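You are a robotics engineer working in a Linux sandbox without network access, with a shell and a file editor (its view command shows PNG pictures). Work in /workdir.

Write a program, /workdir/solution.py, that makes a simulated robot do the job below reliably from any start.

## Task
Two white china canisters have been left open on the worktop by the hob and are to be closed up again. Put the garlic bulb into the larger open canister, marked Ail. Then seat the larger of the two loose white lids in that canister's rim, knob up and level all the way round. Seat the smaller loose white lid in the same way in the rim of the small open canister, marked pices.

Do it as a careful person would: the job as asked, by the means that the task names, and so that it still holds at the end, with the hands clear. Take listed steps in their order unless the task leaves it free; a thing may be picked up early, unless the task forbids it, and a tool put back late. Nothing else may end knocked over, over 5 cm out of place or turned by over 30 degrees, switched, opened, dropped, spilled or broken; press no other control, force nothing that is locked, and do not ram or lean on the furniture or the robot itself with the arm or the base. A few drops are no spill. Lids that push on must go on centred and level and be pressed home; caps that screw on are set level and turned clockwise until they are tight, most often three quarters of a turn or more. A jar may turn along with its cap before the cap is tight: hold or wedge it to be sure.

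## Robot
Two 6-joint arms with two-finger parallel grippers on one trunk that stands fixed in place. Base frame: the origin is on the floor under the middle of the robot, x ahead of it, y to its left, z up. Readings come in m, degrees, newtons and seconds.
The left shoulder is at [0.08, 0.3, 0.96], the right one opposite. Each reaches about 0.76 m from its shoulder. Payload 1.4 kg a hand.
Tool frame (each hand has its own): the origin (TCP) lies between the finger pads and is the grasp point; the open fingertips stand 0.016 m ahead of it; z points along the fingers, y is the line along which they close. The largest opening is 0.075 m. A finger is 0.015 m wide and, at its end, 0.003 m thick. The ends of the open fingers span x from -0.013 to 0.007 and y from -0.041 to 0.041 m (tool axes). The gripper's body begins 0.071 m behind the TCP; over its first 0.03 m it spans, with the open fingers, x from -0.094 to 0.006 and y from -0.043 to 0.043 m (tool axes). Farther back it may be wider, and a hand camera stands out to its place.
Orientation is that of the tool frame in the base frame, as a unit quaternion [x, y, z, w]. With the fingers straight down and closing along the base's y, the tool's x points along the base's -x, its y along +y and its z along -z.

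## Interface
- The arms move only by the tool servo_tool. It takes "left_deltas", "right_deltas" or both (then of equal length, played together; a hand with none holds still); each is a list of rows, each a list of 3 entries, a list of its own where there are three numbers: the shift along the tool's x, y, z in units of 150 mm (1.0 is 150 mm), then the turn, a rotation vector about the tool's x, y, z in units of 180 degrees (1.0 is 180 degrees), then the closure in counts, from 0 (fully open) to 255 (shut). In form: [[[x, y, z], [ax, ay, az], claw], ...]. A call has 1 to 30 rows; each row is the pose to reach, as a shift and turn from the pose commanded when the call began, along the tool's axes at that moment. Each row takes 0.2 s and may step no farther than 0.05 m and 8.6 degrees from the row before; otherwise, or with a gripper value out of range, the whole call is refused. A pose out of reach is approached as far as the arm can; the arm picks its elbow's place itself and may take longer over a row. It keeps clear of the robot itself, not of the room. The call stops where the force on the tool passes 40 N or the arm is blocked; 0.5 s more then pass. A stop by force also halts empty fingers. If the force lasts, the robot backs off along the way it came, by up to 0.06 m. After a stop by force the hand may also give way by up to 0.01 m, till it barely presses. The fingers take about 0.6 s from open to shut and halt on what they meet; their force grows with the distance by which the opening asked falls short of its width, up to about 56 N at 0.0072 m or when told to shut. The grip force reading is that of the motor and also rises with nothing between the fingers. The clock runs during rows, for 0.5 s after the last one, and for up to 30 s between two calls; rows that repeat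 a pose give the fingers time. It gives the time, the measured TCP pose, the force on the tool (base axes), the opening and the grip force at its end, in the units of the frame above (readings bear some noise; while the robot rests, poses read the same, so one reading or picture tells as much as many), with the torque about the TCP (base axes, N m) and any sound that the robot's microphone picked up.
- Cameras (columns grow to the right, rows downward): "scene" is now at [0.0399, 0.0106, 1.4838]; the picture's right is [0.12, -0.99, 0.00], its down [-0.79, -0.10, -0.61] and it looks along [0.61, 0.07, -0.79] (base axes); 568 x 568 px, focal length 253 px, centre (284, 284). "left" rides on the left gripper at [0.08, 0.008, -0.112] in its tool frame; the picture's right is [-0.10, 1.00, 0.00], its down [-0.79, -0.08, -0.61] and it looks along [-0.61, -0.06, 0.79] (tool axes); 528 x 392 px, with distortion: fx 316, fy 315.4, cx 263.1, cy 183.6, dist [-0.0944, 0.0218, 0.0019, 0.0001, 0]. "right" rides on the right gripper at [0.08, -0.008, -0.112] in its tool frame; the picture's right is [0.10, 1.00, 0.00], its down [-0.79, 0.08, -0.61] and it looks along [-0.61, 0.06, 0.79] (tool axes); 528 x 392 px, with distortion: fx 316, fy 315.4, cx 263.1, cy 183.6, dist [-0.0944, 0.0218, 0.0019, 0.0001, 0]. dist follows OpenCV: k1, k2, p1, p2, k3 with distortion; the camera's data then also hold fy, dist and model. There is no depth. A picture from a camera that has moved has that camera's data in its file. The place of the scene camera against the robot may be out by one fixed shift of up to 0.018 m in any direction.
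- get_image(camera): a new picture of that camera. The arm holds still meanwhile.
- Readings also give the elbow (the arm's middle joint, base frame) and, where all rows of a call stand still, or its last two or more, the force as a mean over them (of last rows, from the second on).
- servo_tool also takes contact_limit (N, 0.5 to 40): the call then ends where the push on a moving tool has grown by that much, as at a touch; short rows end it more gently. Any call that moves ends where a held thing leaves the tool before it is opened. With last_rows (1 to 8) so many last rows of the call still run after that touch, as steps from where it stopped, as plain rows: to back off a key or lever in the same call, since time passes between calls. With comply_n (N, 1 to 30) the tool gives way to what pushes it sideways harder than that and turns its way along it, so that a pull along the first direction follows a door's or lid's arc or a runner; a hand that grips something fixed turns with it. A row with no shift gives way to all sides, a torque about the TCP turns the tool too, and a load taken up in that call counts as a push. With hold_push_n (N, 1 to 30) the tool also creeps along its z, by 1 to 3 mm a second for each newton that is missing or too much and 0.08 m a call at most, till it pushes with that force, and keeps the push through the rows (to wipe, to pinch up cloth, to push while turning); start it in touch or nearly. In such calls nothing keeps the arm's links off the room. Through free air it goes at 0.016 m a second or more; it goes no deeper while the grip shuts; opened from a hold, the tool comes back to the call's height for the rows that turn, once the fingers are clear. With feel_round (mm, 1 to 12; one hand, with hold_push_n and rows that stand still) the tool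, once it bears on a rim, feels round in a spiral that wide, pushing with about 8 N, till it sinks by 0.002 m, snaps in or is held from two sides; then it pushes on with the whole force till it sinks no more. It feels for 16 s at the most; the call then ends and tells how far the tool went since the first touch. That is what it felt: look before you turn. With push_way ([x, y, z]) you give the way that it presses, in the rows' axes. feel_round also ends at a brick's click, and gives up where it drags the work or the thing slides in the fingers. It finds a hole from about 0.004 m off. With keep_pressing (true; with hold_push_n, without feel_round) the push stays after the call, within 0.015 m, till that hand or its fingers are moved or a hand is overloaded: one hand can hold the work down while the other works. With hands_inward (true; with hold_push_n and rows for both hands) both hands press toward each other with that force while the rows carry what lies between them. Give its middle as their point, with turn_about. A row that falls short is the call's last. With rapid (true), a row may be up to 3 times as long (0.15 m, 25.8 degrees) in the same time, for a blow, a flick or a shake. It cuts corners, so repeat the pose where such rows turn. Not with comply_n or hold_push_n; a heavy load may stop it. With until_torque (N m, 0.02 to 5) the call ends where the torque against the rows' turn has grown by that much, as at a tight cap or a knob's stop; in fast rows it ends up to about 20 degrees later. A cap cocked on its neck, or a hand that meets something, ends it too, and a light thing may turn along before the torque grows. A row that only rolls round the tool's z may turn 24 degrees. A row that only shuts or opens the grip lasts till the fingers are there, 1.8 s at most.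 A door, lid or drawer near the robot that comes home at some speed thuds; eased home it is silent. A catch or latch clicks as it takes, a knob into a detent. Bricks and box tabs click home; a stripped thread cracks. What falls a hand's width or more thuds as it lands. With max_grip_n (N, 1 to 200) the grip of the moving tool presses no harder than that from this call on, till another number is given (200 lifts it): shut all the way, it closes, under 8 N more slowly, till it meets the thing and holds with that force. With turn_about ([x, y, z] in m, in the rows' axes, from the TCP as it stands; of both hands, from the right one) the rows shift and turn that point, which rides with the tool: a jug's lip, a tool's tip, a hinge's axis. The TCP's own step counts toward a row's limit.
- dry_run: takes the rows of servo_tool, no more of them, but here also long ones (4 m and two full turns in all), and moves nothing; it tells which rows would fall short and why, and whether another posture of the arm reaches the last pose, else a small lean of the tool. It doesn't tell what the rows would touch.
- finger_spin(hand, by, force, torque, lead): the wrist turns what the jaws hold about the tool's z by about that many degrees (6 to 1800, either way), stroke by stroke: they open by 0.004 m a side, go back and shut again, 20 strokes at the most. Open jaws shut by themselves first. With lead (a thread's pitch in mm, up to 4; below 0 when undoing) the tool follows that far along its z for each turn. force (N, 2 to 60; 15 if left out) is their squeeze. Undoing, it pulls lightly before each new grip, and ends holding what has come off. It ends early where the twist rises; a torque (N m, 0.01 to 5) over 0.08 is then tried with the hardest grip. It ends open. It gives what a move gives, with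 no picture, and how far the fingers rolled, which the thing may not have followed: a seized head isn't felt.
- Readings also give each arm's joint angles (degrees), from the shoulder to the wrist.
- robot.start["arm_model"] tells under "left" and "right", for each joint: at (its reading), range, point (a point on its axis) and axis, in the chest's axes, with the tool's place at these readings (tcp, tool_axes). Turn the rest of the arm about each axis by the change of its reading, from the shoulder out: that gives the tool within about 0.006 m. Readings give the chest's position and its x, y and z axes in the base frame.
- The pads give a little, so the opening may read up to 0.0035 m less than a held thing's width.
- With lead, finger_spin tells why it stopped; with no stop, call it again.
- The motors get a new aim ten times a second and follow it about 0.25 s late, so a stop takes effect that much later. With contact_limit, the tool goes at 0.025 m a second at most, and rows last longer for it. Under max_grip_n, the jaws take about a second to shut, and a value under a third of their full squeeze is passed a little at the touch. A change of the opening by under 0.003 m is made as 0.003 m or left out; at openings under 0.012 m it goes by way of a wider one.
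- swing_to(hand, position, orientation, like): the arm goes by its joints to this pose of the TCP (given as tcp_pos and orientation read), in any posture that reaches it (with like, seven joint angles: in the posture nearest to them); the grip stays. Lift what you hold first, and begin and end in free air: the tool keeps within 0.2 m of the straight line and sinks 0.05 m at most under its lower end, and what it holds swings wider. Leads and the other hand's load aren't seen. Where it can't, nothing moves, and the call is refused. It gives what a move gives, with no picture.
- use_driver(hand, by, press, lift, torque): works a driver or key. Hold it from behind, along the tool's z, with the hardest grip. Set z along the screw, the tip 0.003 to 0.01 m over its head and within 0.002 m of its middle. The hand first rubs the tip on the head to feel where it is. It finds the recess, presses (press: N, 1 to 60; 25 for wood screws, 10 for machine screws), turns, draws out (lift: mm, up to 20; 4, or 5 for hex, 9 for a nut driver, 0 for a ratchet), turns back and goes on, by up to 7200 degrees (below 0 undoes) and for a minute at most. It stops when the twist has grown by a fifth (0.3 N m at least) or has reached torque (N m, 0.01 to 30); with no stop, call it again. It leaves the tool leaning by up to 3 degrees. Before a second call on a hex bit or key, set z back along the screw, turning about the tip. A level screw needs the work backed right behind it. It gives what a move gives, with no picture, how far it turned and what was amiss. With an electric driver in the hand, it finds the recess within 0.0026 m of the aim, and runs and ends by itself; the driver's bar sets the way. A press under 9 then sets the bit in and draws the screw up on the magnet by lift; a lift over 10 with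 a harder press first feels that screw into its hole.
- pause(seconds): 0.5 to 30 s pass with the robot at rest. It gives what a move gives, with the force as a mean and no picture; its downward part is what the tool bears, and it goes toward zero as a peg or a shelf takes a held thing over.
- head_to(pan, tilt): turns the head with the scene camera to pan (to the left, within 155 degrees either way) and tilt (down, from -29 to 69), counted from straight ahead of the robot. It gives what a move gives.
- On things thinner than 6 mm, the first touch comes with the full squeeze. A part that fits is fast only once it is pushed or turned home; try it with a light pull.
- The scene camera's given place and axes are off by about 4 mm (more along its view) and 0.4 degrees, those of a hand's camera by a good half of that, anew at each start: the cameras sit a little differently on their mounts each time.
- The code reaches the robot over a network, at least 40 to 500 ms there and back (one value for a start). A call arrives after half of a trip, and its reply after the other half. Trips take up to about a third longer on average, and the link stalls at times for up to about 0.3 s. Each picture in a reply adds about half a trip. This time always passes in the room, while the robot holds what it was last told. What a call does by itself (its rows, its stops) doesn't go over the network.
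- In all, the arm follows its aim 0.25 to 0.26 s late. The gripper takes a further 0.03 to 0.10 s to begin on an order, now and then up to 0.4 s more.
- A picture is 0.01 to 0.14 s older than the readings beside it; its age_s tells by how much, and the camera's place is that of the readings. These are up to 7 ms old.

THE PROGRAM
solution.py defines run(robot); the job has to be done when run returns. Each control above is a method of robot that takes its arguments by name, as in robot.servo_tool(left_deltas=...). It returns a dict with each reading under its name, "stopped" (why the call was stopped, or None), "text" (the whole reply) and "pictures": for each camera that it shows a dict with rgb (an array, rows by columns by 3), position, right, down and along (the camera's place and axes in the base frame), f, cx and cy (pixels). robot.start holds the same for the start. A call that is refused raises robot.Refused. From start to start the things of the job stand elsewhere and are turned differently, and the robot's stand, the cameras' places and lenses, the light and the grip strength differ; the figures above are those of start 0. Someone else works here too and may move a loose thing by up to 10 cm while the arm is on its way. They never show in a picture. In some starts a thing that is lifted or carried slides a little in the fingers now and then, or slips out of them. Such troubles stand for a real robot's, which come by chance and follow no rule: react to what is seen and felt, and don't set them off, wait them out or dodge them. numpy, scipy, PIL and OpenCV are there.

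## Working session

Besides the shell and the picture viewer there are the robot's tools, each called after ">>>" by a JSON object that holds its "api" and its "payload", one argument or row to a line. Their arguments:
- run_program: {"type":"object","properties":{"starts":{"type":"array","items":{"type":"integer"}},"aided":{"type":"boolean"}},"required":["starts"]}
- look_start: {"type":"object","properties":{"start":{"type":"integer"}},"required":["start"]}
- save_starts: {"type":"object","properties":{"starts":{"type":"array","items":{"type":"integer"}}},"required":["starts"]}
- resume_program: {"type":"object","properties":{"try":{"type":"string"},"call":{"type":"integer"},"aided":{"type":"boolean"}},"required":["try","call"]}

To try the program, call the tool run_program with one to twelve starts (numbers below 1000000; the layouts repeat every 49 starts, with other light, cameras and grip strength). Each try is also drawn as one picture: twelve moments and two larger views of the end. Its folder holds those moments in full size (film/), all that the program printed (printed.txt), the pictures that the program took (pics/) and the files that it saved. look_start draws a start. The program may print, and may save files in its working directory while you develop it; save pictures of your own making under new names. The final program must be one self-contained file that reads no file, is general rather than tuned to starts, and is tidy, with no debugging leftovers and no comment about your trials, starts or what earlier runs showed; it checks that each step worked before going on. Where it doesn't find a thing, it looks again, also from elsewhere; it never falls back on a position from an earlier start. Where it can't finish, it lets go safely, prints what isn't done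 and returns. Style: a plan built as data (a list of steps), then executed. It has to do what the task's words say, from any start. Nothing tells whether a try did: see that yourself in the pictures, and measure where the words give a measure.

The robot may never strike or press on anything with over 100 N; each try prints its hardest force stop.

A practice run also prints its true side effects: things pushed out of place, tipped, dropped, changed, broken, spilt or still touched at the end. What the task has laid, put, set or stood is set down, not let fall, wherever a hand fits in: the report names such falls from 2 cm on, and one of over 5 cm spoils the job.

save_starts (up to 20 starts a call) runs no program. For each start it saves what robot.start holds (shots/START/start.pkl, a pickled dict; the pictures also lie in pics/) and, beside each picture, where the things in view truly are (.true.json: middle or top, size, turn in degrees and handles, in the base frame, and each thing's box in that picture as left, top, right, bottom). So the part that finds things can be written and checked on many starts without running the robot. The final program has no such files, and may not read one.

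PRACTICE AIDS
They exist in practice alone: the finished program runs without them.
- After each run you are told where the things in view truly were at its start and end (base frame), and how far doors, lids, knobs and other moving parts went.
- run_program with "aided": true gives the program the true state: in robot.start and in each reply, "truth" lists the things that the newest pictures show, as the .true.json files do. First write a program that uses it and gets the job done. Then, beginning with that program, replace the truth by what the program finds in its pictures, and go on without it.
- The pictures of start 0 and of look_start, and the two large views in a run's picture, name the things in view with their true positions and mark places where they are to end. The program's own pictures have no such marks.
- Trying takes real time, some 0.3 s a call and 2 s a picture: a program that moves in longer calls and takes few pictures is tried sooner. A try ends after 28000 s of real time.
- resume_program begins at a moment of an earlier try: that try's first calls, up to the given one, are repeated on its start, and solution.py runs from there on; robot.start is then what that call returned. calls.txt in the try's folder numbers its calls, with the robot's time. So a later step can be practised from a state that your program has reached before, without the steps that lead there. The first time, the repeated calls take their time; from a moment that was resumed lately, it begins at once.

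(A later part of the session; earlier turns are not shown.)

View /tmp/m.png

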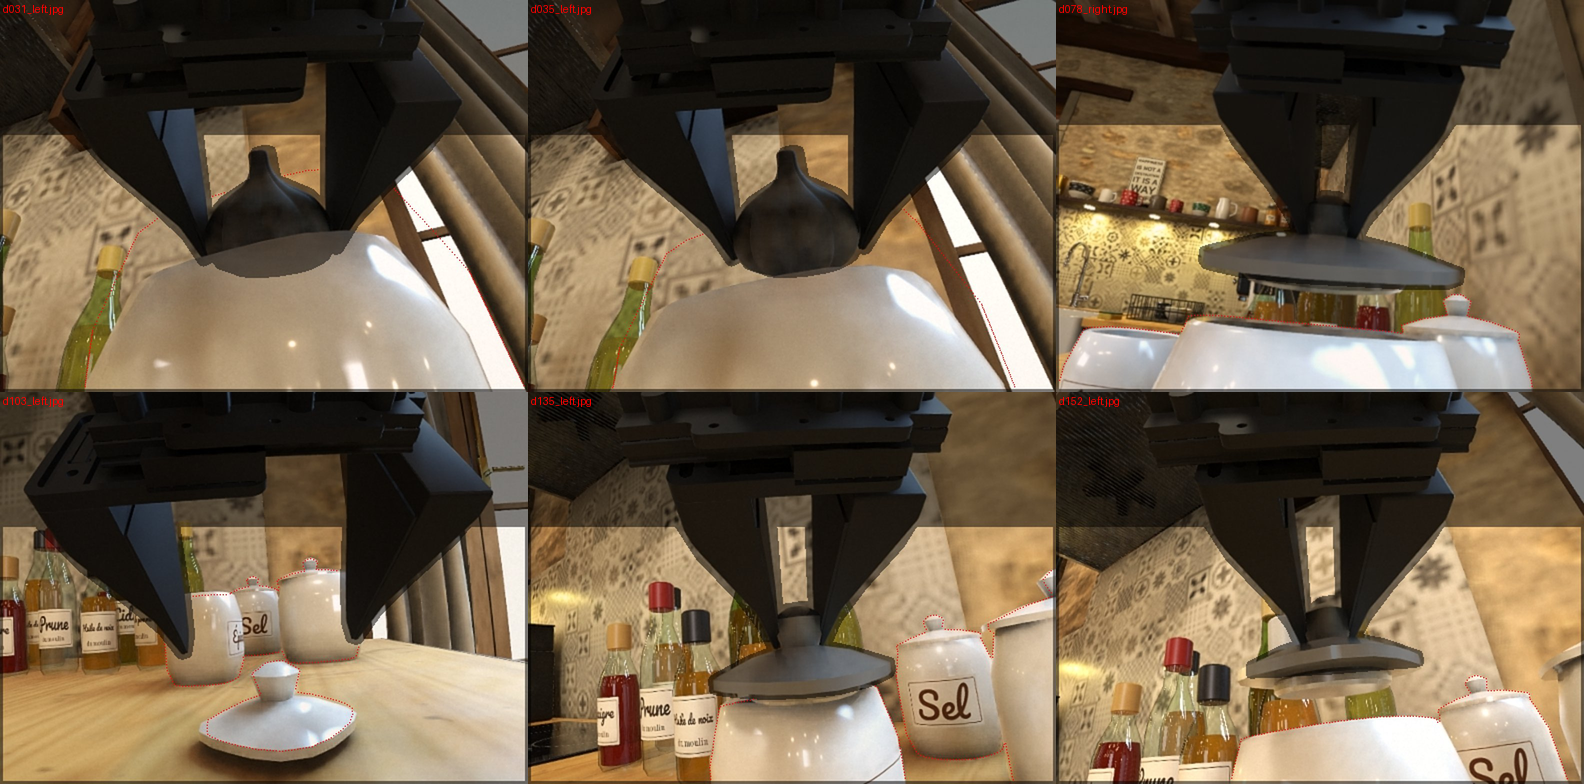

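```bash
cd /workdir/dev; wc -l *.py; cat mk.sh; cat p1_head.py p2_things.py p3_vision.py
```

```text
  145 bundle.py
   27 dbg.py
   28 e1.py
   26 e2.py
   19 e3.py
   23 e4.py
   16 e5.py
   90 explib.py
   95 fake.py
   44 hooks.py
   56 kin.py
   12 mont.py
   48 p1_head.py
   78 p2_things.py
  233 p3_vision.py
   94 p4_scene.py
   55 p5_arm.py
  141 p6_hand.py
  134 p7_room.py
  346 p8_job.py
   15 rp.py
   51 vis0.py
   57 xl.py
 1833 total
#!/bin/bash
cd /workdir/dev; cat p1_head.py p2_things.py p3_vision.py p4_scene.py p5_arm.py p6_hand.py p7_room.py p8_job.py dbg.py hooks.py "$@" > ../solution.py; python3 -m py_compile ../solution.py
"""Put the garlic into its canister and seat the lids on the two open canisters."""
import itertools
import math
from collections import namedtuple

import cv2
import numpy as np
from scipy.spatial.transform import Rotation

WORKTOP = 0.9
UP = np.array([0.0, 0.0, 1.0])


class Trouble(Exception):
    """A step can't go on as it was planned."""


def rot(axis, degrees):
    c, s = math.cos(math.radians(degrees)), math.sin(math.radians(degrees))
    return np.array({"x": [[1, 0, 0], [0, c, -s], [0, s, c]],
                     "y": [[c, 0, s], [0, 1, 0], [-s, 0, c]],
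                     "z": [[c, -s, 0], [s, c, 0], [0, 0, 1]]}[axis], float)


def turn(vector):
    return Rotation.from_rotvec(vector).as_matrix()


def turn_of(R):
    return Rotation.from_matrix(R).as_rotvec()


def angle_between(A, B):
    return math.degrees(math.acos(min(1.0, max(-1.0, (np.sum(A * B) - 1) / 2))))


def yaw_of(R):
    return math.degrees(math.atan2(R[1, 0] - R[0, 1], R[0, 0] + R[1, 1]))


def wrap(degrees, period):
    return (degrees + period / 2) % period - period / 2


def norm(v):
    return float(np.linalg.norm(v))


# ---------------------------------------------------------------- the things and their shapes

def lathe(profile, corners, power=3.0):
    """Corner points of a convex body with a rounded-square section; profile is (radius, height) pairs."""
    t = np.arange(corners) * 2 * np.pi / corners
    ring = np.c_[np.cos(t), np.sin(t)]
    ring /= (np.sum(np.abs(ring) ** power, axis=1) ** (1 / power))[:, None]
    return np.concatenate([np.c_[ring * r, np.full(corners, z)] for r, z in profile])


PLUG_DEPTH = 0.006
KNOB_HEIGHT = 0.031


def lid_parts(radius, foot=0.0, power=3.0):
    dome = [(radius, PLUG_DEPTH), (radius, 0.0097), (0.6 * radius, 0.016), (0.0076, 0.02)]
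    knob = [(0.0076, 0.02), (0.011, 0.0316), (0.0046, 0.0365)]
    return [lathe(profile, 20, power) + foot * UP for profile in (dome, knob)]


def barrel(radius, height, power=3.0):
    return lathe([(0.853 * radius, 0.0), (radius, 0.18 * height), (radius, 0.73 * height),
                  (0.857 * radius, height)], 28, power)


class Thing:
    """Convex parts that stand at p (the middle of the foot), turned by R."""

    def __init__(self, name, kind, radius, height, parts, mouth=None):
        self.name, self.kind, self.radius, self.height = name, kind, radius, height
        self.parts, self.mouth = parts, mouth
        self.square = name != "salt canister" and kind != "bulb"
        self.p, self.R, self.yaw_doubt = None, np.eye(3), 5.0
        self.match = self.shown = 0.0

    def stand(self, x, y, yaw=0.0):
        self.p, self.R = np.array([x, y, WORKTOP]), rot("z", yaw)

    def at(self, height):
        return self.p + height * self.R[:, 2]

    def blocks(self):
        """Upright blocks (radius, top) that hold the thing."""
        return {"lid": [(self.radius, 0.012), (0.6 * self.radius, 0.019), (0.011, self.height)],
                "bulb": [(self.radius, 0.036), (0.008, self.height)]}.get(self.kind, [(self.radius, self.height)])

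    def close_with(self, lid):
        self.parts = self.parts + [(lid.p - self.p + part @ lid.R.T) @ self.R for part in lid.parts]
        self.kind, self.mouth, self.height = "closed", None, self.height + lid.height - PLUG_DEPTH

    @property
    def yaw(self):
        return yaw_of(self.R)

    @property
    def lean(self):
        return math.degrees(math.acos(min(1.0, self.R[2, 2])))


def make_things():
    def canister(name, radius, height):
        mouth = lathe([(0.853 * radius - 0.0043, height)], 28)
        return Thing(name, "canister", radius, height, [barrel(radius, height)], mouth)

    def lid(name, radius):
        return Thing(name, "lid", radius, 0.037, lid_parts(radius))

    bulb = [(0.017, 0.0), (0.023, 0.003), (0.027, 0.009), (0.028, 0.015), (0.0255, 0.023), (0.019, 0.03),
            (0.008, 0.036)]
    stem = [(0.005, 0.036), (0.0035, 0.05)]
    things = [canister("large canister", 0.055, 0.11), canister("small canister", 0.038, 0.088),
              lid("large lid", 0.0484), lid("small lid", 0.0333),
              Thing("garlic", "bulb", 0.028, 0.051, [lathe(bulb, 20, 2.0), lathe(stem, 8, 2.0)]),
              Thing("salt canister", "closed", 0.05, 0.141,
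                    [barrel(0.05, 0.11, 2.0)] + lid_parts(0.044, 0.11 - PLUG_DEPTH, 2.0))]
    return {thing.name: thing for thing in things}


# ---------------------------------------------------------------- pictures and outlines

def sample(image, uv):
    uv = np.asarray(uv, np.float32)
    flat = uv.reshape(-1, 2)
    padded = np.zeros((len(flat) // 256 + 1, 256, 2), np.float32)
    padded.reshape(-1, 2)[:len(flat)] = flat
    out = cv2.remap(image, padded, None, cv2.INTER_LINEAR, borderMode=cv2.BORDER_REPLICATE)
    return out.reshape((-1,) + image.shape[2:])[:len(flat)].reshape(uv.shape[:-1] + image.shape[2:])


class View:
    """A picture with its camera's place p and axes R."""

    def __init__(self, picture):
        self.rgb = np.asarray(picture["rgb"], np.float32)
        self.p = np.array(picture["position"], float)
        u, _, vt = np.linalg.svd(np.array([picture["right"], picture["down"], picture["along"]], float).T)
        self.R = u @ vt
        self.f = np.array([picture["f"], picture.get("fy", picture["f"])], float)
        self.c = np.array([picture["cx"], picture["cy"]], float)
        self.k = np.array(picture.get("dist", np.zeros(5)), float)
        red, green, blue = np.moveaxis(self.rgb, 2, 0)
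        white = 0.4 * blue + 130 * np.minimum(blue / 70, 1) * np.minimum((blue + 4) / (np.maximum(red, green) + 12), 1)
        self.fine = cv2.GaussianBlur(np.dstack([self.rgb, white]), (0, 0), 0.7)
        self.soft = cv2.GaussianBlur(white, (0, 0), 1.5)
        self.pale = cv2.GaussianBlur((blue + 10) / (self.rgb.max(2) + 20), (0, 0), 0.7)
        self.open = np.zeros_like(red)
        self.open[3:-3, 3:-3] = 1

    def cover(self, polygons, margin):
        """Leave these parts of the picture out of all fits."""
        mask = np.zeros(self.open.shape, np.uint8)
        for polygon in polygons:
            cv2.fillPoly(mask, [np.round(polygon).astype(np.int32)], 1)
        self.open = self.open * (1 - cv2.dilate(mask, cv2.getStructuringElement(cv2.MORPH_ELLIPSE, (2 * margin + 1,) * 2)))

    def flat(self, points):
        q = (points - self.p) @ self.R
        return q[..., :2] / np.maximum(q[..., 2:], 0.01)

    def project(self, points):
        n, k = self.flat(points), self.k
        x, y = n[..., 0], n[..., 1]
        r2 = np.minimum(x * x + y * y, 2.5)
        gain = 1 + r2 * (k[0] + r2 * (k[1] + r2 * k[4]))
        return np.stack([x * gain + 2 * k[2] * x * y + k[3] * (r2 + 2 * x * x),
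                         y * gain + k[2] * (r2 + 2 * y * y) + 2 * k[3] * x * y], -1) * self.f + self.c

    def faces(self, thing):
        middle = thing.at(thing.height / 2)
        return (middle - self.p) @ self.R[:, 2] > 0.05 and np.abs(self.flat(middle)).max() < 1.3

    def slopes(self, points, normals):
        """Pixels along the normals for each metre that the points move."""
        moved = self.project(points[:, None] + 1e-4 * np.eye(3)) - self.project(points)[:, None]
        return np.sum(moved * normals[:, None], 2) / 1e-4


def contour(view, corners, spacing):
    """Points along a convex body's outline, their outward normals, and the outline in pixels."""
    order = cv2.convexHull((view.flat(corners) * 1000).astype(np.float32), returnPoints=False)[:, 0]
    loop = corners[order]
    polygon = view.project(loop)
    edges = np.roll(polygon, -1, 0) - polygon
    lengths = np.linalg.norm(edges, axis=1) + 1e-9
    ends = np.r_[0, np.cumsum(lengths)]
    steps = np.arange(spacing / 2, ends[-1], spacing)
    k = np.searchsorted(ends, steps) - 1
    share = ((steps - ends[k]) / lengths[k])[:, None]
    points = loop[k] * (1 - share) + np.roll(loop, -1, 0)[k] * share
    return points, np.c_[edges[k, 1], -edges[k, 0]] / lengths[k, None], polygon


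def within(polygon, uv, margin):
    edges = np.roll(polygon, -1, 0) - polygon
    outward = np.c_[edges[:, 1], -edges[:, 0]] / (np.linalg.norm(edges, axis=1)[:, None] + 1e-9)
    return np.max(uv @ outward.T - np.sum(polygon * outward, 1), 1) < margin


def outlines(view, things, others, spacing, masked=True):
    """For each thing its outline points in sight, their normals (from white to less white) and their share."""
    present = [t for t in list(things) + list(others) if view.faces(t)]
    shapes = {t: [contour(view, t.p + part @ t.R.T, spacing) for part in t.parts] for t in present}
    found = {}
    for thing in (t for t in things if t in shapes):
        pieces, whole = [], 0
        curves = list(shapes[thing])
        if thing.mouth is not None and (view.p - thing.at(thing.height)) @ thing.R[:, 2] > 0.2 * norm(view.p - thing.p):
            curves.append(contour(view, thing.p + thing.mouth @ thing.R.T, spacing))
        for index, (points, normals, _) in enumerate(curves):
            is_mouth = index == len(thing.parts)
            uv = view.project(points)
            keep = np.ones(len(uv), bool)
            for k, (_, _, polygon) in enumerate(shapes[thing]):
                if k != index and not is_mouth:
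                    keep &= ~within(polygon, uv, 0.5)
            whole += keep.sum()
            if masked:
                keep &= sample(view.open, uv) > 0.9
            for other in present:
                behind = norm(other.p - view.p) > norm(thing.p - view.p) + 0.03
                if other is not thing and not (is_mouth and behind):
                    for _, _, polygon in shapes[other]:
                        keep &= ~within(polygon, uv, 1.0)
            pieces.append((points[keep], -normals[keep] if is_mouth else normals[keep]))
        points, normals = (np.concatenate(x) for x in zip(*pieces))
        if len(points):
            found[thing] = points, normals, len(points) / whole
    return found


def off_white(step):
    """How much a step in colour looks like the edge of something white."""
    return np.maximum(step[..., 3], 0.2 * np.linalg.norm(step[..., :3], axis=-1))


def seek_edges(image, uv, normals, reach, measure=off_white, faint=4.0, strong=22.0):
    """How far along each normal the image's steepest step lies, and how plain that edge is (0 to 1)."""
    t = np.arange(-reach - 1.5, reach + 1.51, 0.5)
    profile = sample(image, uv[:, None] + t[None, :, None] * normals[:, None])
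    fall, t = measure(profile[:, :-4] - profile[:, 4:]), t[2:-2]
    peaks = np.zeros_like(fall)
    peaks[:, 1:-1] = (fall[:, 1:-1] >= fall[:, :-2]) & (fall[:, 1:-1] >= fall[:, 2:])
    merit = peaks * np.sqrt(np.maximum(fall, 0)) * np.exp(-0.5 * (t / reach) ** 2)
    k, i = merit.argmax(1).clip(1, len(t) - 2), np.arange(len(uv))
    a, b, c = fall[i, k - 1], fall[i, k], fall[i, k + 1]
    offset = t[k] + 0.5 * np.clip(0.5 * (a - c) / np.minimum(a - 2 * b + c, -1e-6), -1, 1)
    return offset, np.clip((b - faint) / (strong - faint), 0, 1) * peaks[i, k]


def leeway(shift, lift, lean, spin):
    """How far a pose may be off: metres sideways and upward, degrees of lean and of spin."""
    return np.r_[shift, shift, lift, np.radians([lean, lean, spin])] + 1e-7


def fit_outlines(view, free, others=(), camera=None, reaches=(9, 7, 5, 4, 3, 2.5, 2.5), spacing=4):
    """Move the free things ({thing: leeway}) and the camera onto the picture's edges; gives the doubts left.

    camera, if it may move, is (leeway, the point that it turns about, its expected place and axes).
    """
    things = list(free)
    give, pivot, p, R = camera or (leeway(0, 0, 0, 0), view.p, view.p, view.R)
    prior = 1 / np.concatenate([give] + [free[t] for t in things]) ** 2
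    total, known = np.zeros(len(prior)), np.diag(prior)
    total[:6] = np.r_[view.p + view.R @ R.T @ (pivot - p) - pivot, turn_of(view.R @ R.T)]
    pivot = pivot + total[:3]
    for reach in reaches:
        blocks = []
        for thing, (points, normals, _) in outlines(view, things, others, spacing).items():
            offset, plain = seek_edges(view.fine, view.project(points), normals, reach)
            slope, at = view.slopes(points, normals), 6 + 6 * things.index(thing)
            rows = np.zeros((len(points), len(prior)))
            rows[:, :6] = -np.c_[slope, np.cross(points - pivot, slope)]
            rows[:, at:at + 6] = np.c_[slope, np.cross(points - thing.p, slope)]
            blocks.append((rows, offset, plain * (0.15 if thing.kind == "bulb" else 1.0)))
        if not blocks:
            break
        rows, offset, plain = (np.concatenate(x) for x in zip(*blocks))
        step = np.zeros(len(prior))
        for _ in range(4):
            weight = plain / (1 + ((offset - rows @ step) / (0.3 * reach)) ** 2) / max(1.0, 0.35 * reach) ** 2 / 3
            known = rows.T @ (rows * weight[:, None]) + np.diag(prior)
            step = np.linalg.solve(known, rows.T @ (weight * offset) - prior * total)
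        total += step
        spin = turn(step[3:6])
        view.p, view.R, pivot = pivot + spin @ (view.p - pivot) + step[:3], spin @ view.R, pivot + step[:3]
        for thing, own in zip(things, step[6:].reshape(-1, 6)):
            thing.p, thing.R = thing.p + own[:3], turn(own[3:]) @ thing.R
    rate_outlines(view, things, others, spacing)
    return dict(zip(things, np.sqrt(np.diag(np.linalg.inv(known)))[6:].reshape(-1, 6)))


def rate_outlines(view, things, others, spacing):
    """Note on each thing how much of its outline is in sight, and how much of that lies on an edge."""
    seen = outlines(view, things, others, spacing)
    for thing in things:
        thing.match = thing.shown = 0.0
        if thing in seen:
            points, normals, thing.shown = seen[thing]
            offset, plain = seek_edges(view.fine, view.project(points), normals, 3.0)
            near = 2.5 if thing.kind == "bulb" and spacing > 2 else 1.0
            thing.match = float(np.mean(np.minimum(2 * plain, 1) * np.exp(-0.5 * (offset / near) ** 2)))


def pixel_shifts(across, down):
    return np.stack(np.meshgrid(*[3 * np.arange(-(n // 3), n // 3 + 1) for n in (across, down)]), -1).reshape(-1, 2)


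def rate_shifts(view, things, others, shifts):
    """For each shift of the things' outlines in the picture, how well they fall on its edges."""
    seen = list(outlines(view, things, others, 9, masked=False).values())
    if not seen:
        return np.zeros(len(shifts))
    uv, normals = view.project(np.concatenate([s[0] for s in seen])), np.concatenate([s[1] for s in seen])
    near = np.all(np.abs(uv - view.c) < view.c + 20 + np.abs(shifts).max(0), 1)
    uv, normals = (uv[near] + shifts[:, None]).astype(np.float32), normals[near].astype(np.float32)
    fall = np.clip((sample(view.soft, uv - 2 * normals) - sample(view.soft, uv + 2 * normals)) / 30, 0, 1)
    sight = sample(view.open, uv)
    return np.sum(fall * sight, 1) / (np.sum(sight, 1) + 15)


def line_up(view, things, doubt):
    """Turn and shift the camera, by search, to where the things' outlines fall best on the picture's edges."""
    span = int(12 + 27 * doubt)
    shifts, start, best = pixel_shifts(span, span), (view.p, view.R), (-1.0, view.p, view.R)
    across = start[1][:, 0]
    ahead = np.cross(across, UP) / norm(np.cross(across, UP))
    steps = (-1, -0.5, 0, 0.5, 1) if doubt > 1 else (-1, 0, 1)
    for a, b, c in itertools.product(steps, steps, (-1, 0, 1) if doubt > 0.6 else (0,)):
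        view.p = start[0] + 0.012 * doubt * (a * ahead + b * UP + c * across)
        merit = rate_shifts(view, things, (), shifts)
        merit *= np.exp(-0.05 * (np.sum(shifts ** 2, 1) / span ** 2 + (a * a + b * b + c * c) / 2))
        k = merit.argmax()
        if merit[k] > best[0]:
            best = merit[k], view.p, start[1] @ turn(np.array([shifts[k, 1], -shifts[k, 0], 0]) / view.f[0])
    view.p, view.R = best[1:]


def seek_thing(view, thing, others, poses, shifts, give):
    """Search for a thing from these poses and shifts in the picture, and fit it from the best of them."""
    hopes = []
    for thing.p, thing.R in poses:
        merit = rate_shifts(view, [thing], others, shifts)
        depth = (thing.p - view.p) @ view.R[:, 2]
        hopes.append((merit.max(), thing.p + view.R[:, :2] @ (shifts[merit.argmax()] / view.f) * depth, thing.R))
    fits = []
    for _, thing.p, thing.R in sorted(hopes, key=lambda hope: -hope[0])[:4]:
        fit_outlines(view, {thing: give}, others)
        fits.append((thing.match, thing.shown, thing.p, thing.R))
    thing.match, thing.shown, thing.p, thing.R = max(fits, key=lambda fit: fit[0] * min(fit[1], 0.5))
```

```bash
cd /workdir/dev; cat p4_scene.py p5_arm.py p6_hand.py
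```

```text
# ---------------------------------------------------------------- finding things from the head

def likely_places(view, thing, count):
    """The places on the worktop where the picture looks most like this thing's white outline."""
    x, y = np.meshgrid(np.arange(0.22, 1.02, 0.008), np.arange(-0.52, 0.56, 0.008))
    feet = np.c_[x.ravel(), y.ravel(), np.full(x.size, WORKTOP)]
    middles = view.project(feet + 0.35 * thing.height * UP)
    bright = view.pale * np.minimum(view.rgb[..., 2] / 90, 1)
    hopeful = np.flatnonzero((sample(cv2.blur(bright, (7, 7)), middles) > 0.55) & (sample(view.open, middles) > 0.9))
    t = np.arange(24) * np.pi / 12
    ways = np.c_[np.cos(t), np.sin(t)]
    soft = view.fine[..., 2] - 0.3 * view.fine[..., 0]
    score = np.zeros(x.size, np.float32)
    for yaw in (0, 30, 60):
        for cells in np.array_split(hopeful, len(hopeful) // 1000 + 1):
            def edge(corners):
                uv = view.project(feet[cells, None] + corners @ rot("z", yaw).T)
                rim = np.take_along_axis(uv, np.argmax(uv @ ways.T, 1)[..., None], 1)
                return np.concatenate([rim, (rim + np.roll(rim, 1, 1)) / 2], 1), np.r_[ways, ways + np.roll(ways, 1, 0)]
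            rim, out = edge(np.concatenate(thing.parts[:2]) if thing.kind == "closed" else thing.parts[0])
            out = out / np.linalg.norm(out, axis=1)[:, None]
            value = np.clip((sample(soft, rim - 2 * out) - sample(soft, rim + 2 * out)) / 40, 0, 1).mean(1)
            inner = (rim + rim.mean(1, keepdims=True)) / 2
            value *= np.clip((sample(bright, inner).mean(1) - 0.5) / 0.25, 0, 1)
            if thing.mouth is not None:
                rim, _ = edge(thing.mouth)
                value *= 0.6 + np.clip((sample(view.rgb[..., 0], rim + out) - sample(view.rgb[..., 0], rim - 2.5 * out))
                                       / 30, 0, 1).mean(1)
            score[cells] = np.maximum(score[cells], value)
    grid = score.reshape(x.shape)
    peaks = np.flatnonzero((grid >= cv2.dilate(grid, np.ones((5, 5)))) & (grid > 0.15))
    return feet[peaks[np.argsort(-score[peaks])][:count], :2]


def wood_of(view):
    red, green, blue = np.moveaxis(cv2.GaussianBlur(view.rgb, (0, 0), 0.8), 2, 0)
    return ((red > 90) & (blue < 0.8 * red) & (green > 0.55 * red) & (green < 1.03 * red)).astype(np.float32)


def appraise(view, wood, thing):
    """How well a fitted thing explains its patch: edges, a white inside, and worktop round its foot."""
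    points, normals, _ = contour(view, thing.p + thing.parts[0] @ thing.R.T, 2)
    rim = view.project(points)
    inside = np.concatenate([rim.mean(0) + share * (rim - rim.mean(0)) for share in (0.3, 0.55, 0.8)])
    white = np.mean((sample(view.pale, inside) > 0.68) & (sample(view.rgb[..., 2], inside) > 70))
    low = points[:, 2] < thing.p[2] + 0.025
    footing = np.mean(sample(wood, rim[low] + 3.5 * normals[low]))
    return thing.match * white * min(1.0, 0.3 + 1.4 * footing)


def fit_from_head(view, thing, others, place):
    """Fit a thing near a place, from several turns; gives the pose that matches best."""
    best = None
    for yaw in (0, 30, 60) if thing.square else (0,):
        thing.stand(*place, yaw)
        fit_outlines(view, {thing: leeway(0.02, 0, 0, 40 * thing.square)}, others,
                     reaches=(3, 2.5, 2, 2), spacing=1.5)
        if best is None or thing.match > best[0]:
            best = thing.match, thing.shown, thing.p, thing.R
    thing.match, thing.shown, thing.p, thing.R = best


def still_there(view, thing, others):
    """Whether the picture shows a thing about where it is thought to be."""
    pose = thing.p, thing.R
    fit_outlines(view, {thing: leeway(0.005, 0, 0, 0)}, others, reaches=(3, 2.5, 2), spacing=1.5)
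    there = thing.match > 0.62 and thing.shown > 0.25 and norm(thing.p - pose[0]) < 0.009
    thing.p, thing.R = pose
    return there


def find_standing(view, wanted, known, least=0.5):
    """Find the wanted things on the worktop, each apart from those that are known; gives those found."""
    wood, found = wood_of(view), []
    rank = {"canister": 0, "closed": 1, "lid": 2, "bulb": 3}
    for thing in sorted(wanted, key=lambda t: (rank[t.kind], -t.radius)):
        others, before, best = known + found, (thing.p, thing.R), (least, None, None)
        for place in likely_places(view, thing, 8):
            if thing.name != "salt canister" and min(norm(place - (0.08, 0.3 * side)) for side in (-1, 1)) > 0.85:
                continue
            if any(norm(place - other.p[:2]) < 0.6 * (thing.radius + other.radius) for other in others):
                continue
            fit_from_head(view, thing, others, place)
            merit = appraise(view, wood, thing) * min(1.0, thing.shown / 0.55)
            if merit > best[0]:
                best = merit, thing.p, thing.R
        thing.merit = best[0]
        thing.p, thing.R = before if best[1] is None else best[1:]
        if best[1] is not None:
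            thing.yaw_doubt = 5.0
            found.append(thing)
    return found


# ---------------------------------------------------------------- the arm's reach

SIDE = {"left": 1.0, "right": -1.0}
UPPER_ARM, FOREARM, FOREARM_BEND = 0.264, math.hypot(0.06, 0.245), math.atan2(0.06, 0.245)
WRIST_LINK = 0.074
WRIST = np.array([-0.044, 0.0, -0.1663])


def arm_foot(side):
    return np.array([0.06, 0.3 * SIDE[side], 0.96])


def bearing(side, point):
    way = np.asarray(point)[:2] - arm_foot(side)[:2]
    return math.degrees(math.atan2(way[1], way[0]))


def aim(heading, tilt, roll=0.0):
    """Tool axes with the fingers tilted from straight down toward the heading."""
    return rot("z", heading) @ rot("y", 180.0 - tilt) @ rot("z", roll)


def solve_arm(side, p, R):
    """For a tool pose: the joint angles, the places of elbow and wrist joint, and the reach to spare."""
    wrist = p + R @ WRIST
    swing = math.radians(bearing(side, wrist))
    out = np.array([math.cos(swing), math.sin(swing), 0.0])
    across = np.array([-out[1], out[0], 0.0])
    sideways = float(R[:, 2] @ across)
    link = R[:, 2] - sideways * across
    link /= norm(link) + 1e-12
    shoulder, joint = arm_foot(side) + 0.02 * out, wrist - WRIST_LINK * link
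    r, z = (joint - shoulder) @ out, joint[2] - shoulder[2]
    bend = math.acos(max(-1.0, min(1.0, (r * r + z * z - UPPER_ARM ** 2 - FOREARM ** 2) / (2 * UPPER_ARM * FOREARM))))
    lift = math.atan2(r, z) - math.atan2(FOREARM * math.sin(bend), UPPER_ARM + FOREARM * math.cos(bend))
    pitch = math.atan2(link @ out, link[2]) % (2 * math.pi)
    under = math.cos(pitch) * out - math.sin(pitch) * UP
    roll = math.atan2(-R[:, 1] @ under, R[:, 0] @ under)
    q = np.degrees([swing, lift, bend + FOREARM_BEND, pitch - lift - bend - FOREARM_BEND,
                    math.asin(max(-1.0, min(1.0, sideways))), roll])
    elbow = shoulder + UPPER_ARM * (math.sin(lift) * out + math.cos(lift) * UP)
    return q, (elbow, joint), UPPER_ARM + FOREARM - math.hypot(r, z)


def arm_pose(side, q):
    """The tool pose at joint angles as solve_arm gives them."""
    out = rot("z", q[0])[:, 0]
    lift, fore, pitch = np.radians(np.cumsum(q[1:4]))
    wrist = arm_foot(side) + 0.02 * out
    for length, angle in ((UPPER_ARM, lift), (FOREARM, fore - FOREARM_BEND), (WRIST_LINK, pitch)):
        wrist = wrist + length * (math.sin(angle) * out + math.cos(angle) * UP)
    R = rot("z", q[0]) @ rot("y", math.degrees(pitch)) @ rot("x", -q[4]) @ rot("z", q[5])
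    return wrist - R @ WRIST, R


# ---------------------------------------------------------------- a hand

FULL_OPENING = 0.075
FINGER_EDGE = np.array([(-0.044, 0.0, -0.0391), (-0.0303, 0.0, -0.0191), (-0.0159, 0.0, 0.0029),
                        (-0.0039, 0.0, 0.0156), (0.0021, 0.0022, 0.0226), (0.0051, 0.0036, 0.0181),
                        (0.0051, 0.0067, -0.0021), (0.0051, 0.0134, -0.0221), (0.0051, 0.0222, -0.0421),
                        (0.0051, 0.026, -0.058), (-0.03, 0.0, -0.07)])


def closure_for(opening):
    return round(255 * (1 - opening / FULL_OPENING))


class Hand:
    """One arm. Poses are where the tool truly is, as far as the pictures have shown it."""

    def __init__(self, robot, side):
        self.robot, self.side = robot, side
        self.shift, self.twist, self.sighted = np.zeros(3), np.eye(3), None
        self.closure, self.load, self.load_pose, self.grip = 0, None, None, None
        self.note(robot.start)
        self.order = p, R = self.read
        camera = View(robot.start["pictures"][side])
        self.mount = R.T @ (camera.p - p), R.T @ camera.R
        self.mount_error, self.mount_weight = np.zeros(3), np.eye(3) / 0.004 ** 2

    def note(self, reply):
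        self.read = (np.array(reply[self.side + "_tcp_pos"], float),
                     Rotation.from_quat(reply[self.side + "_orientation"]).as_matrix())
        self.opening = reply[self.side + "_opening"]
        self.force = np.array(reply[self.side + "_force"], float)

    def true(self, p, R):
        return p + R @ WRIST + self.shift - R @ self.twist @ WRIST, R @ self.twist

    def as_read(self, p, R):
        return p + R @ WRIST - self.shift - R @ self.twist.T @ WRIST, R @ self.twist.T

    @property
    def pose(self):
        return self.true(*self.read)

    @property
    def doubt(self):
        """How far the pose may be off, as a share of what a long move brings."""
        if self.sighted is None:
            return 1.6
        return min(1.0, 0.15 + norm(self.read[0] - self.sighted[0]) / 0.4 + angle_between(self.read[1], self.sighted[1]) / 90)

    def send(self, orders, **options):
        """Play poses (as the arm reads them), one a row; gives the reason for a stop, or None."""
        for first in range(0, len(orders), 30):
            (p, R), part = self.order, orders[first:first + 30]
            rows = [[(R.T @ (q - p) / 0.15).tolist(), (turn_of(R.T @ S) / math.pi).tolist(), self.closure]
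                    for q, S in part]
            reply = self.robot.servo_tool(**{self.side + "_deltas": rows}, **options)
            self.note(reply)
            self.order = part[-1]
            stopped = reply["stopped"] or ("out of reach" if "out of reach" in reply["text"] else None)
            if stopped:
                self.order = self.read
                return stopped
        return None

    def line_to(self, p, R, step=0.025):
        q, S = self.order
        way = turn_of(S.T @ R)
        count = max(1, math.ceil(max(norm(p - q) / step, math.degrees(norm(way)) / 6)))
        return [(q + (p - q) * k / count, S @ turn(way * k / count)) for k in range(1, count + 1)]

    def nudge(self, p, R, step=0.02, **options):
        """Move straight by what is missing to a pose, keeping what the joints' friction has taken up."""
        goal_p, goal_R = self.as_read(p, R)
        orders = self.line_to(self.order[0] + goal_p - self.read[0], goal_R @ self.read[1].T @ self.order[1], step)
        return self.send(orders + orders[-1:], **options)

    def set_opening(self, opening, rows=3, **options):
        self.closure = closure_for(opening)
        return self.send([self.order] * rows, **options)

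    def fingers(self):
        return [(FINGER_EDGE + (0, self.opening / 2, 0)) * (1, way, 1) for way in (-1, 1)]

    def find_mount(self, view):
        """Learn where the camera sits on the hand from the outline of the fingers."""
        light = cv2.GaussianBlur(np.log(view.rgb.mean(2) + 25), (0, 0), 0.8)
        steps = np.arange(0.1, 8, 0.2)
        k, share = steps.astype(int), (steps % 1)[:, None]
        error, view.R = self.mount_error, self.mount[1]
        for reach in (14, 10, 6, 4, 3):
            view.p = self.mount[0] + error
            points, normals = [], []
            for way, edge in zip((-1, 1), self.fingers()):
                run = view.project(edge[k + 1]) - view.project(edge[k])
                points.append(edge[k] * (1 - share) + edge[k + 1] * share)
                normals.append(way * np.c_[run[:, 1], -run[:, 0]] / np.linalg.norm(run, axis=1)[:, None])
            points, normals = np.concatenate(points), np.concatenate(normals)
            offset, plain = seek_edges(light, view.project(points), normals, reach, np.negative, 0.05, 0.3)
            rows, weight = -view.slopes(points, normals), plain / (1 + (offset / (0.4 * reach)) ** 2) / 4
            known = rows.T @ (rows * weight[:, None])
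            error = error + np.linalg.solve(known + self.mount_weight, rows.T @ (weight * offset)
                                            - self.mount_weight @ (error - self.mount_error))
        if np.mean((plain > 0.3) & (np.abs(offset) < 1.2)) > 0.6:
            self.mount_error, self.mount_weight = error, self.mount_weight + known

    def picture(self):
        """A picture from this hand, its camera placed truly, with the gripper masked out."""
        view = View(self.robot.get_image(camera=self.side)["pictures"][self.side])
        R = view.R @ self.mount[1].T
        self.read = view.p - R @ self.mount[0], R
        if self.load is None and self.opening > 0.07:
            self.find_mount(view)
        view.p, view.R = self.mount[0] + self.mount_error, self.mount[1]
        view.cover([view.project(edge) for edge in self.fingers()], 5)
        view.open[int(view.project(np.array([0.008, 0.0, -0.056]))[1]) - 5:] = 0
        p, R = self.pose
        view.p, view.R = p + R @ view.p, R @ view.R
        return view

    def learn(self, view):
        """Take over a camera pose that was fitted to a picture."""
        R = view.R @ self.mount[1].T
        p = view.p - R @ (self.mount[0] + self.mount_error)
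        self.twist = self.read[1].T @ R
        self.shift = p + R @ WRIST - self.read[0] - self.read[1] @ WRIST
        self.sighted = self.read

    def carry_along(self):
        if self.load is not None:
            p, R = self.pose
            self.load.p, self.load.R = p + R @ self.load_pose[0], R @ self.load_pose[1]

    def take(self, thing):
        p, R = self.pose
        self.load, self.load_pose = thing, (R.T @ (thing.p - p), R.T @ thing.R)

    def bringing(self, place, R, spot=(0.0, 0.0, 0.0)):
        """Where the TCP has to be, at axes R, for a spot of the held thing to lie at a place."""
        return place - R @ (self.load_pose[0] + self.load_pose[1] @ spot)
```

```bash
cd /workdir/dev; cat p7_room.py
```

```text
# ---------------------------------------------------------------- room for a hand, and ways through it

LANE = 0.41
TILTS = (20, 28, 35, 41, 46, 50, 53, 56, 59, 62, 65, 68, 72, 76, 80, 84, 88)
CRUISE = [(0.46, 1.08, 50), (0.38, 1.10, 42), (0.30, 1.11, 35), (0.50, 1.12, 65), (0.40, 1.15, 60)]


def home_pose(side):
    p = np.array([0.33, 0.35 * SIDE[side], 1.10])
    return p, aim(bearing(side, p), 35)


def hand_balls(hand, opening):
    """Balls (x, y, z, radius in the tool's axes) that hold the fingers, the gripper, its camera and its load."""
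    half = opening / 2
    paired = [(0.0, half + 0.002, 0.014, 0.005), (-0.003, half + 0.003, 0.002, 0.008),
              (-0.008, half + 0.005, -0.014, 0.013), (-0.016, half + 0.006, -0.034, 0.021),
              (-0.005, half + 0.015, -0.048, 0.011), (-0.02, 0.03, -0.08, 0.028), (-0.07, 0.03, -0.08, 0.028)]
    balls = [(x, way * y, z, r) for x, y, z, r in paired for way in (-1, 1)]
    balls += [(-0.044, 0.0, z, 0.042) for z in (-0.125, -0.17, -0.22)]
    balls += [(0.08, 0.008 * SIDE[hand.side], -0.116, 0.016), (0.05, 0.0, -0.128, 0.014), (0.02, 0.0, -0.128, 0.014)]
    return np.array(balls)


def load_balls(hand):
    thing, (p, R) = hand.load, hand.load_pose
    if thing.kind == "bulb":
        return np.r_[p + 0.022 * R[:, 2], thing.radius][None]
    return np.c_[p + lathe([(thing.radius - 0.006, PLUG_DEPTH)], 12) @ R.T, np.full(12, 0.007)]


def room(poses, balls, things):
    """For each pose, the gap between the balls and the worktop, and between them and the things."""
    centres = np.array([p for p, _ in poses])[:, None] + balls[:, :3] @ np.array([R.T for _, R in poses])
    gaps = np.ones(centres.shape[:2])
    for thing in things:
        flat = np.abs((centres[..., :2] - thing.p[:2]) @ rot("z", thing.yaw)[:2, :2])
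        power = 3 if thing.square else 2
        span = np.linalg.norm(flat, axis=2) + 1e-9
        stretch = span / (np.sum(flat ** power, 2) ** (1 / power) + 1e-9)
        for radius, top in thing.blocks():
            gaps = np.minimum(gaps, np.hypot(np.maximum(span - radius * stretch, 0),
                                             np.maximum(centres[..., 2] - thing.p[2] - top, 0)))
    lanes = np.maximum(LANE, np.array([abs(p[1]) for p, _ in poses]) + 0.07)[:, None]
    gaps = np.minimum(gaps, np.where(centres[..., 0] > 0.3, lanes + 0.03 - np.abs(centres[..., 1]), 1))
    return np.min(centres[..., 2] - WORKTOP - balls[:, 3], 1), np.min(gaps - balls[:, 3], 1)


def strain(hand, p, R):
    """How hard a pose is for the arm; infinite where it is out of reach."""
    q, _, spare = solve_arm(hand.side, *hand.as_read(p, R))
    if spare < 0.003 or abs(q[3]) > 86 or abs(q[4]) > 80 or abs(q[5]) > 110 or q[2] > 150:
        return math.inf
    return max(0.0, 0.02 - spare) * 150 + max(0.0, q[3] - 76) * 0.2 + (q[4] / 35) ** 2


def joint_path(side, *poses, step=0.04):
    """Poses, one a row, that turn the joints evenly from each of these to the next."""
    path = []
    for first, last in zip(poses, poses[1:]):
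        a, b = solve_arm(side, *first)[0], solve_arm(side, *last)[0]
        coarse = [arm_pose(side, a + (b - a) * share) for share in np.linspace(0, 1, 5)]
        longest = max(max(norm(u[0] - v[0]) / step, angle_between(u[1], v[1]) / 7) for u, v in zip(coarse, coarse[1:]))
        count = math.ceil(4 * longest * math.pi / 2) + 1
        path += [arm_pose(side, a + (b - a) * (1 - math.cos(math.pi * k / count)) / 2) for k in range(1, count + 1)]
    return path


def find_route(hand, goal, things, margin=0.035):
    """Orders that bring the hand to a pose, past the things with the margin or else with the widest gap."""
    balls = hand_balls(hand, max(hand.opening, FULL_OPENING * (1 - hand.closure / 255)))
    if hand.load is not None:
        balls = np.r_[balls, load_balls(hand)]
    start, end = hand.order, hand.as_read(*goal)

    def gaps(orders):
        return np.minimum(*room([hand.true(*order) for order in orders], balls, things))

    ends = [arm_foot(hand.side), hand.read[0], end[0]]
    first, last = (bearing(hand.side, p) for p in ends[1:])
    cruising = [[(np.r_[ends[0][:2] + r * rot("z", swing)[:2, 0], z], aim(swing, tilt)) for r, z, tilt in CRUISE]
                for swing in (first, (first + last) / 2, last)]
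    detours = [[]] + [[via] for vias in zip(*cruising) for via in vias] + [[a, b] for a, _, b in zip(*cruising)]
    wanted, best = np.minimum(margin, gaps([start, end])), None
    for vias in detours:
        path = joint_path(hand.side, start, *vias, end)
        places = np.array([p for p, _ in path])
        needed = np.minimum(margin, np.minimum(*(gap - 0.002 + 0.15 * np.linalg.norm(places - p, axis=1)
                                                 for gap, p in zip(wanted, ends[1:]))))
        lack = max(0.0, np.max(needed - gaps(path)))
        if best is None or lack * 3000 + len(path) < best[0]:
            best = lack * 3000 + len(path), path
        if lack == 0 and not vias:
            break
    return best[1] + best[1][-1:]


def ways(hand, point, things, opening, ahead):
    """The headings and tilts that bring the fingers round a point so far ahead of the TCP, and their costs."""
    base = bearing(hand.side, point)
    found = []
    for off, tilt in itertools.product(range(-60, 61, 6), TILTS):
        R = aim(base + off, tilt)
        cost = strain(hand, point - ahead * R[:, 2], R)
        if cost < math.inf:
            found.append((base + off, tilt, cost + abs(tilt - 42) / 25, R))
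    if not found:
        return np.zeros((0, 3))
    balls = hand_balls(hand, opening)
    (floor, gap), (_, gap_before) = (room([(point - back * R[:, 2] + lift * UP, R) for *_, R in found], balls, things)
                                     for back, lift in ((ahead, 0.0), (0.03, 0.015)))
    gap = np.minimum(gap, gap_before)
    rows = np.array([row[:3] for row in found])
    rows[:, 2] += np.maximum(0, 0.025 - gap) * 250 + np.maximum(0, 0.008 - floor) * 300
    return rows[(gap > 0.004) & (floor > 0.001)]


def misfit(lean, twist):
    """The cost of setting a lid down with its far edge raised by lean and turned out of line by twist."""
    return (np.where(lean < 0, (lean / 2) ** 2, lean / 6 + (lean / 14) ** 2) + np.where(lean > 36, math.inf, 0)
            + (wrap(twist, 90) / 5) ** 2)


def best_pair(thing, takes, puts, spin, level=False):
    """The cheapest way to take a thing such that it can be put down turned by spin; gives cost and way."""
    if not len(takes) or not len(puts):
        return math.inf, None
    cost = takes[:, None, 2] + puts[:, 2]
    if thing.kind == "lid":
        lean = puts[:, 1] - takes[:, None, 1]
        cost = cost + misfit(-np.abs(lean) if level else lean, puts[:, 0] - takes[:, None, 0] - spin)
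    return cost.min(), takes[cost.min(1).argmin(), :2]
```

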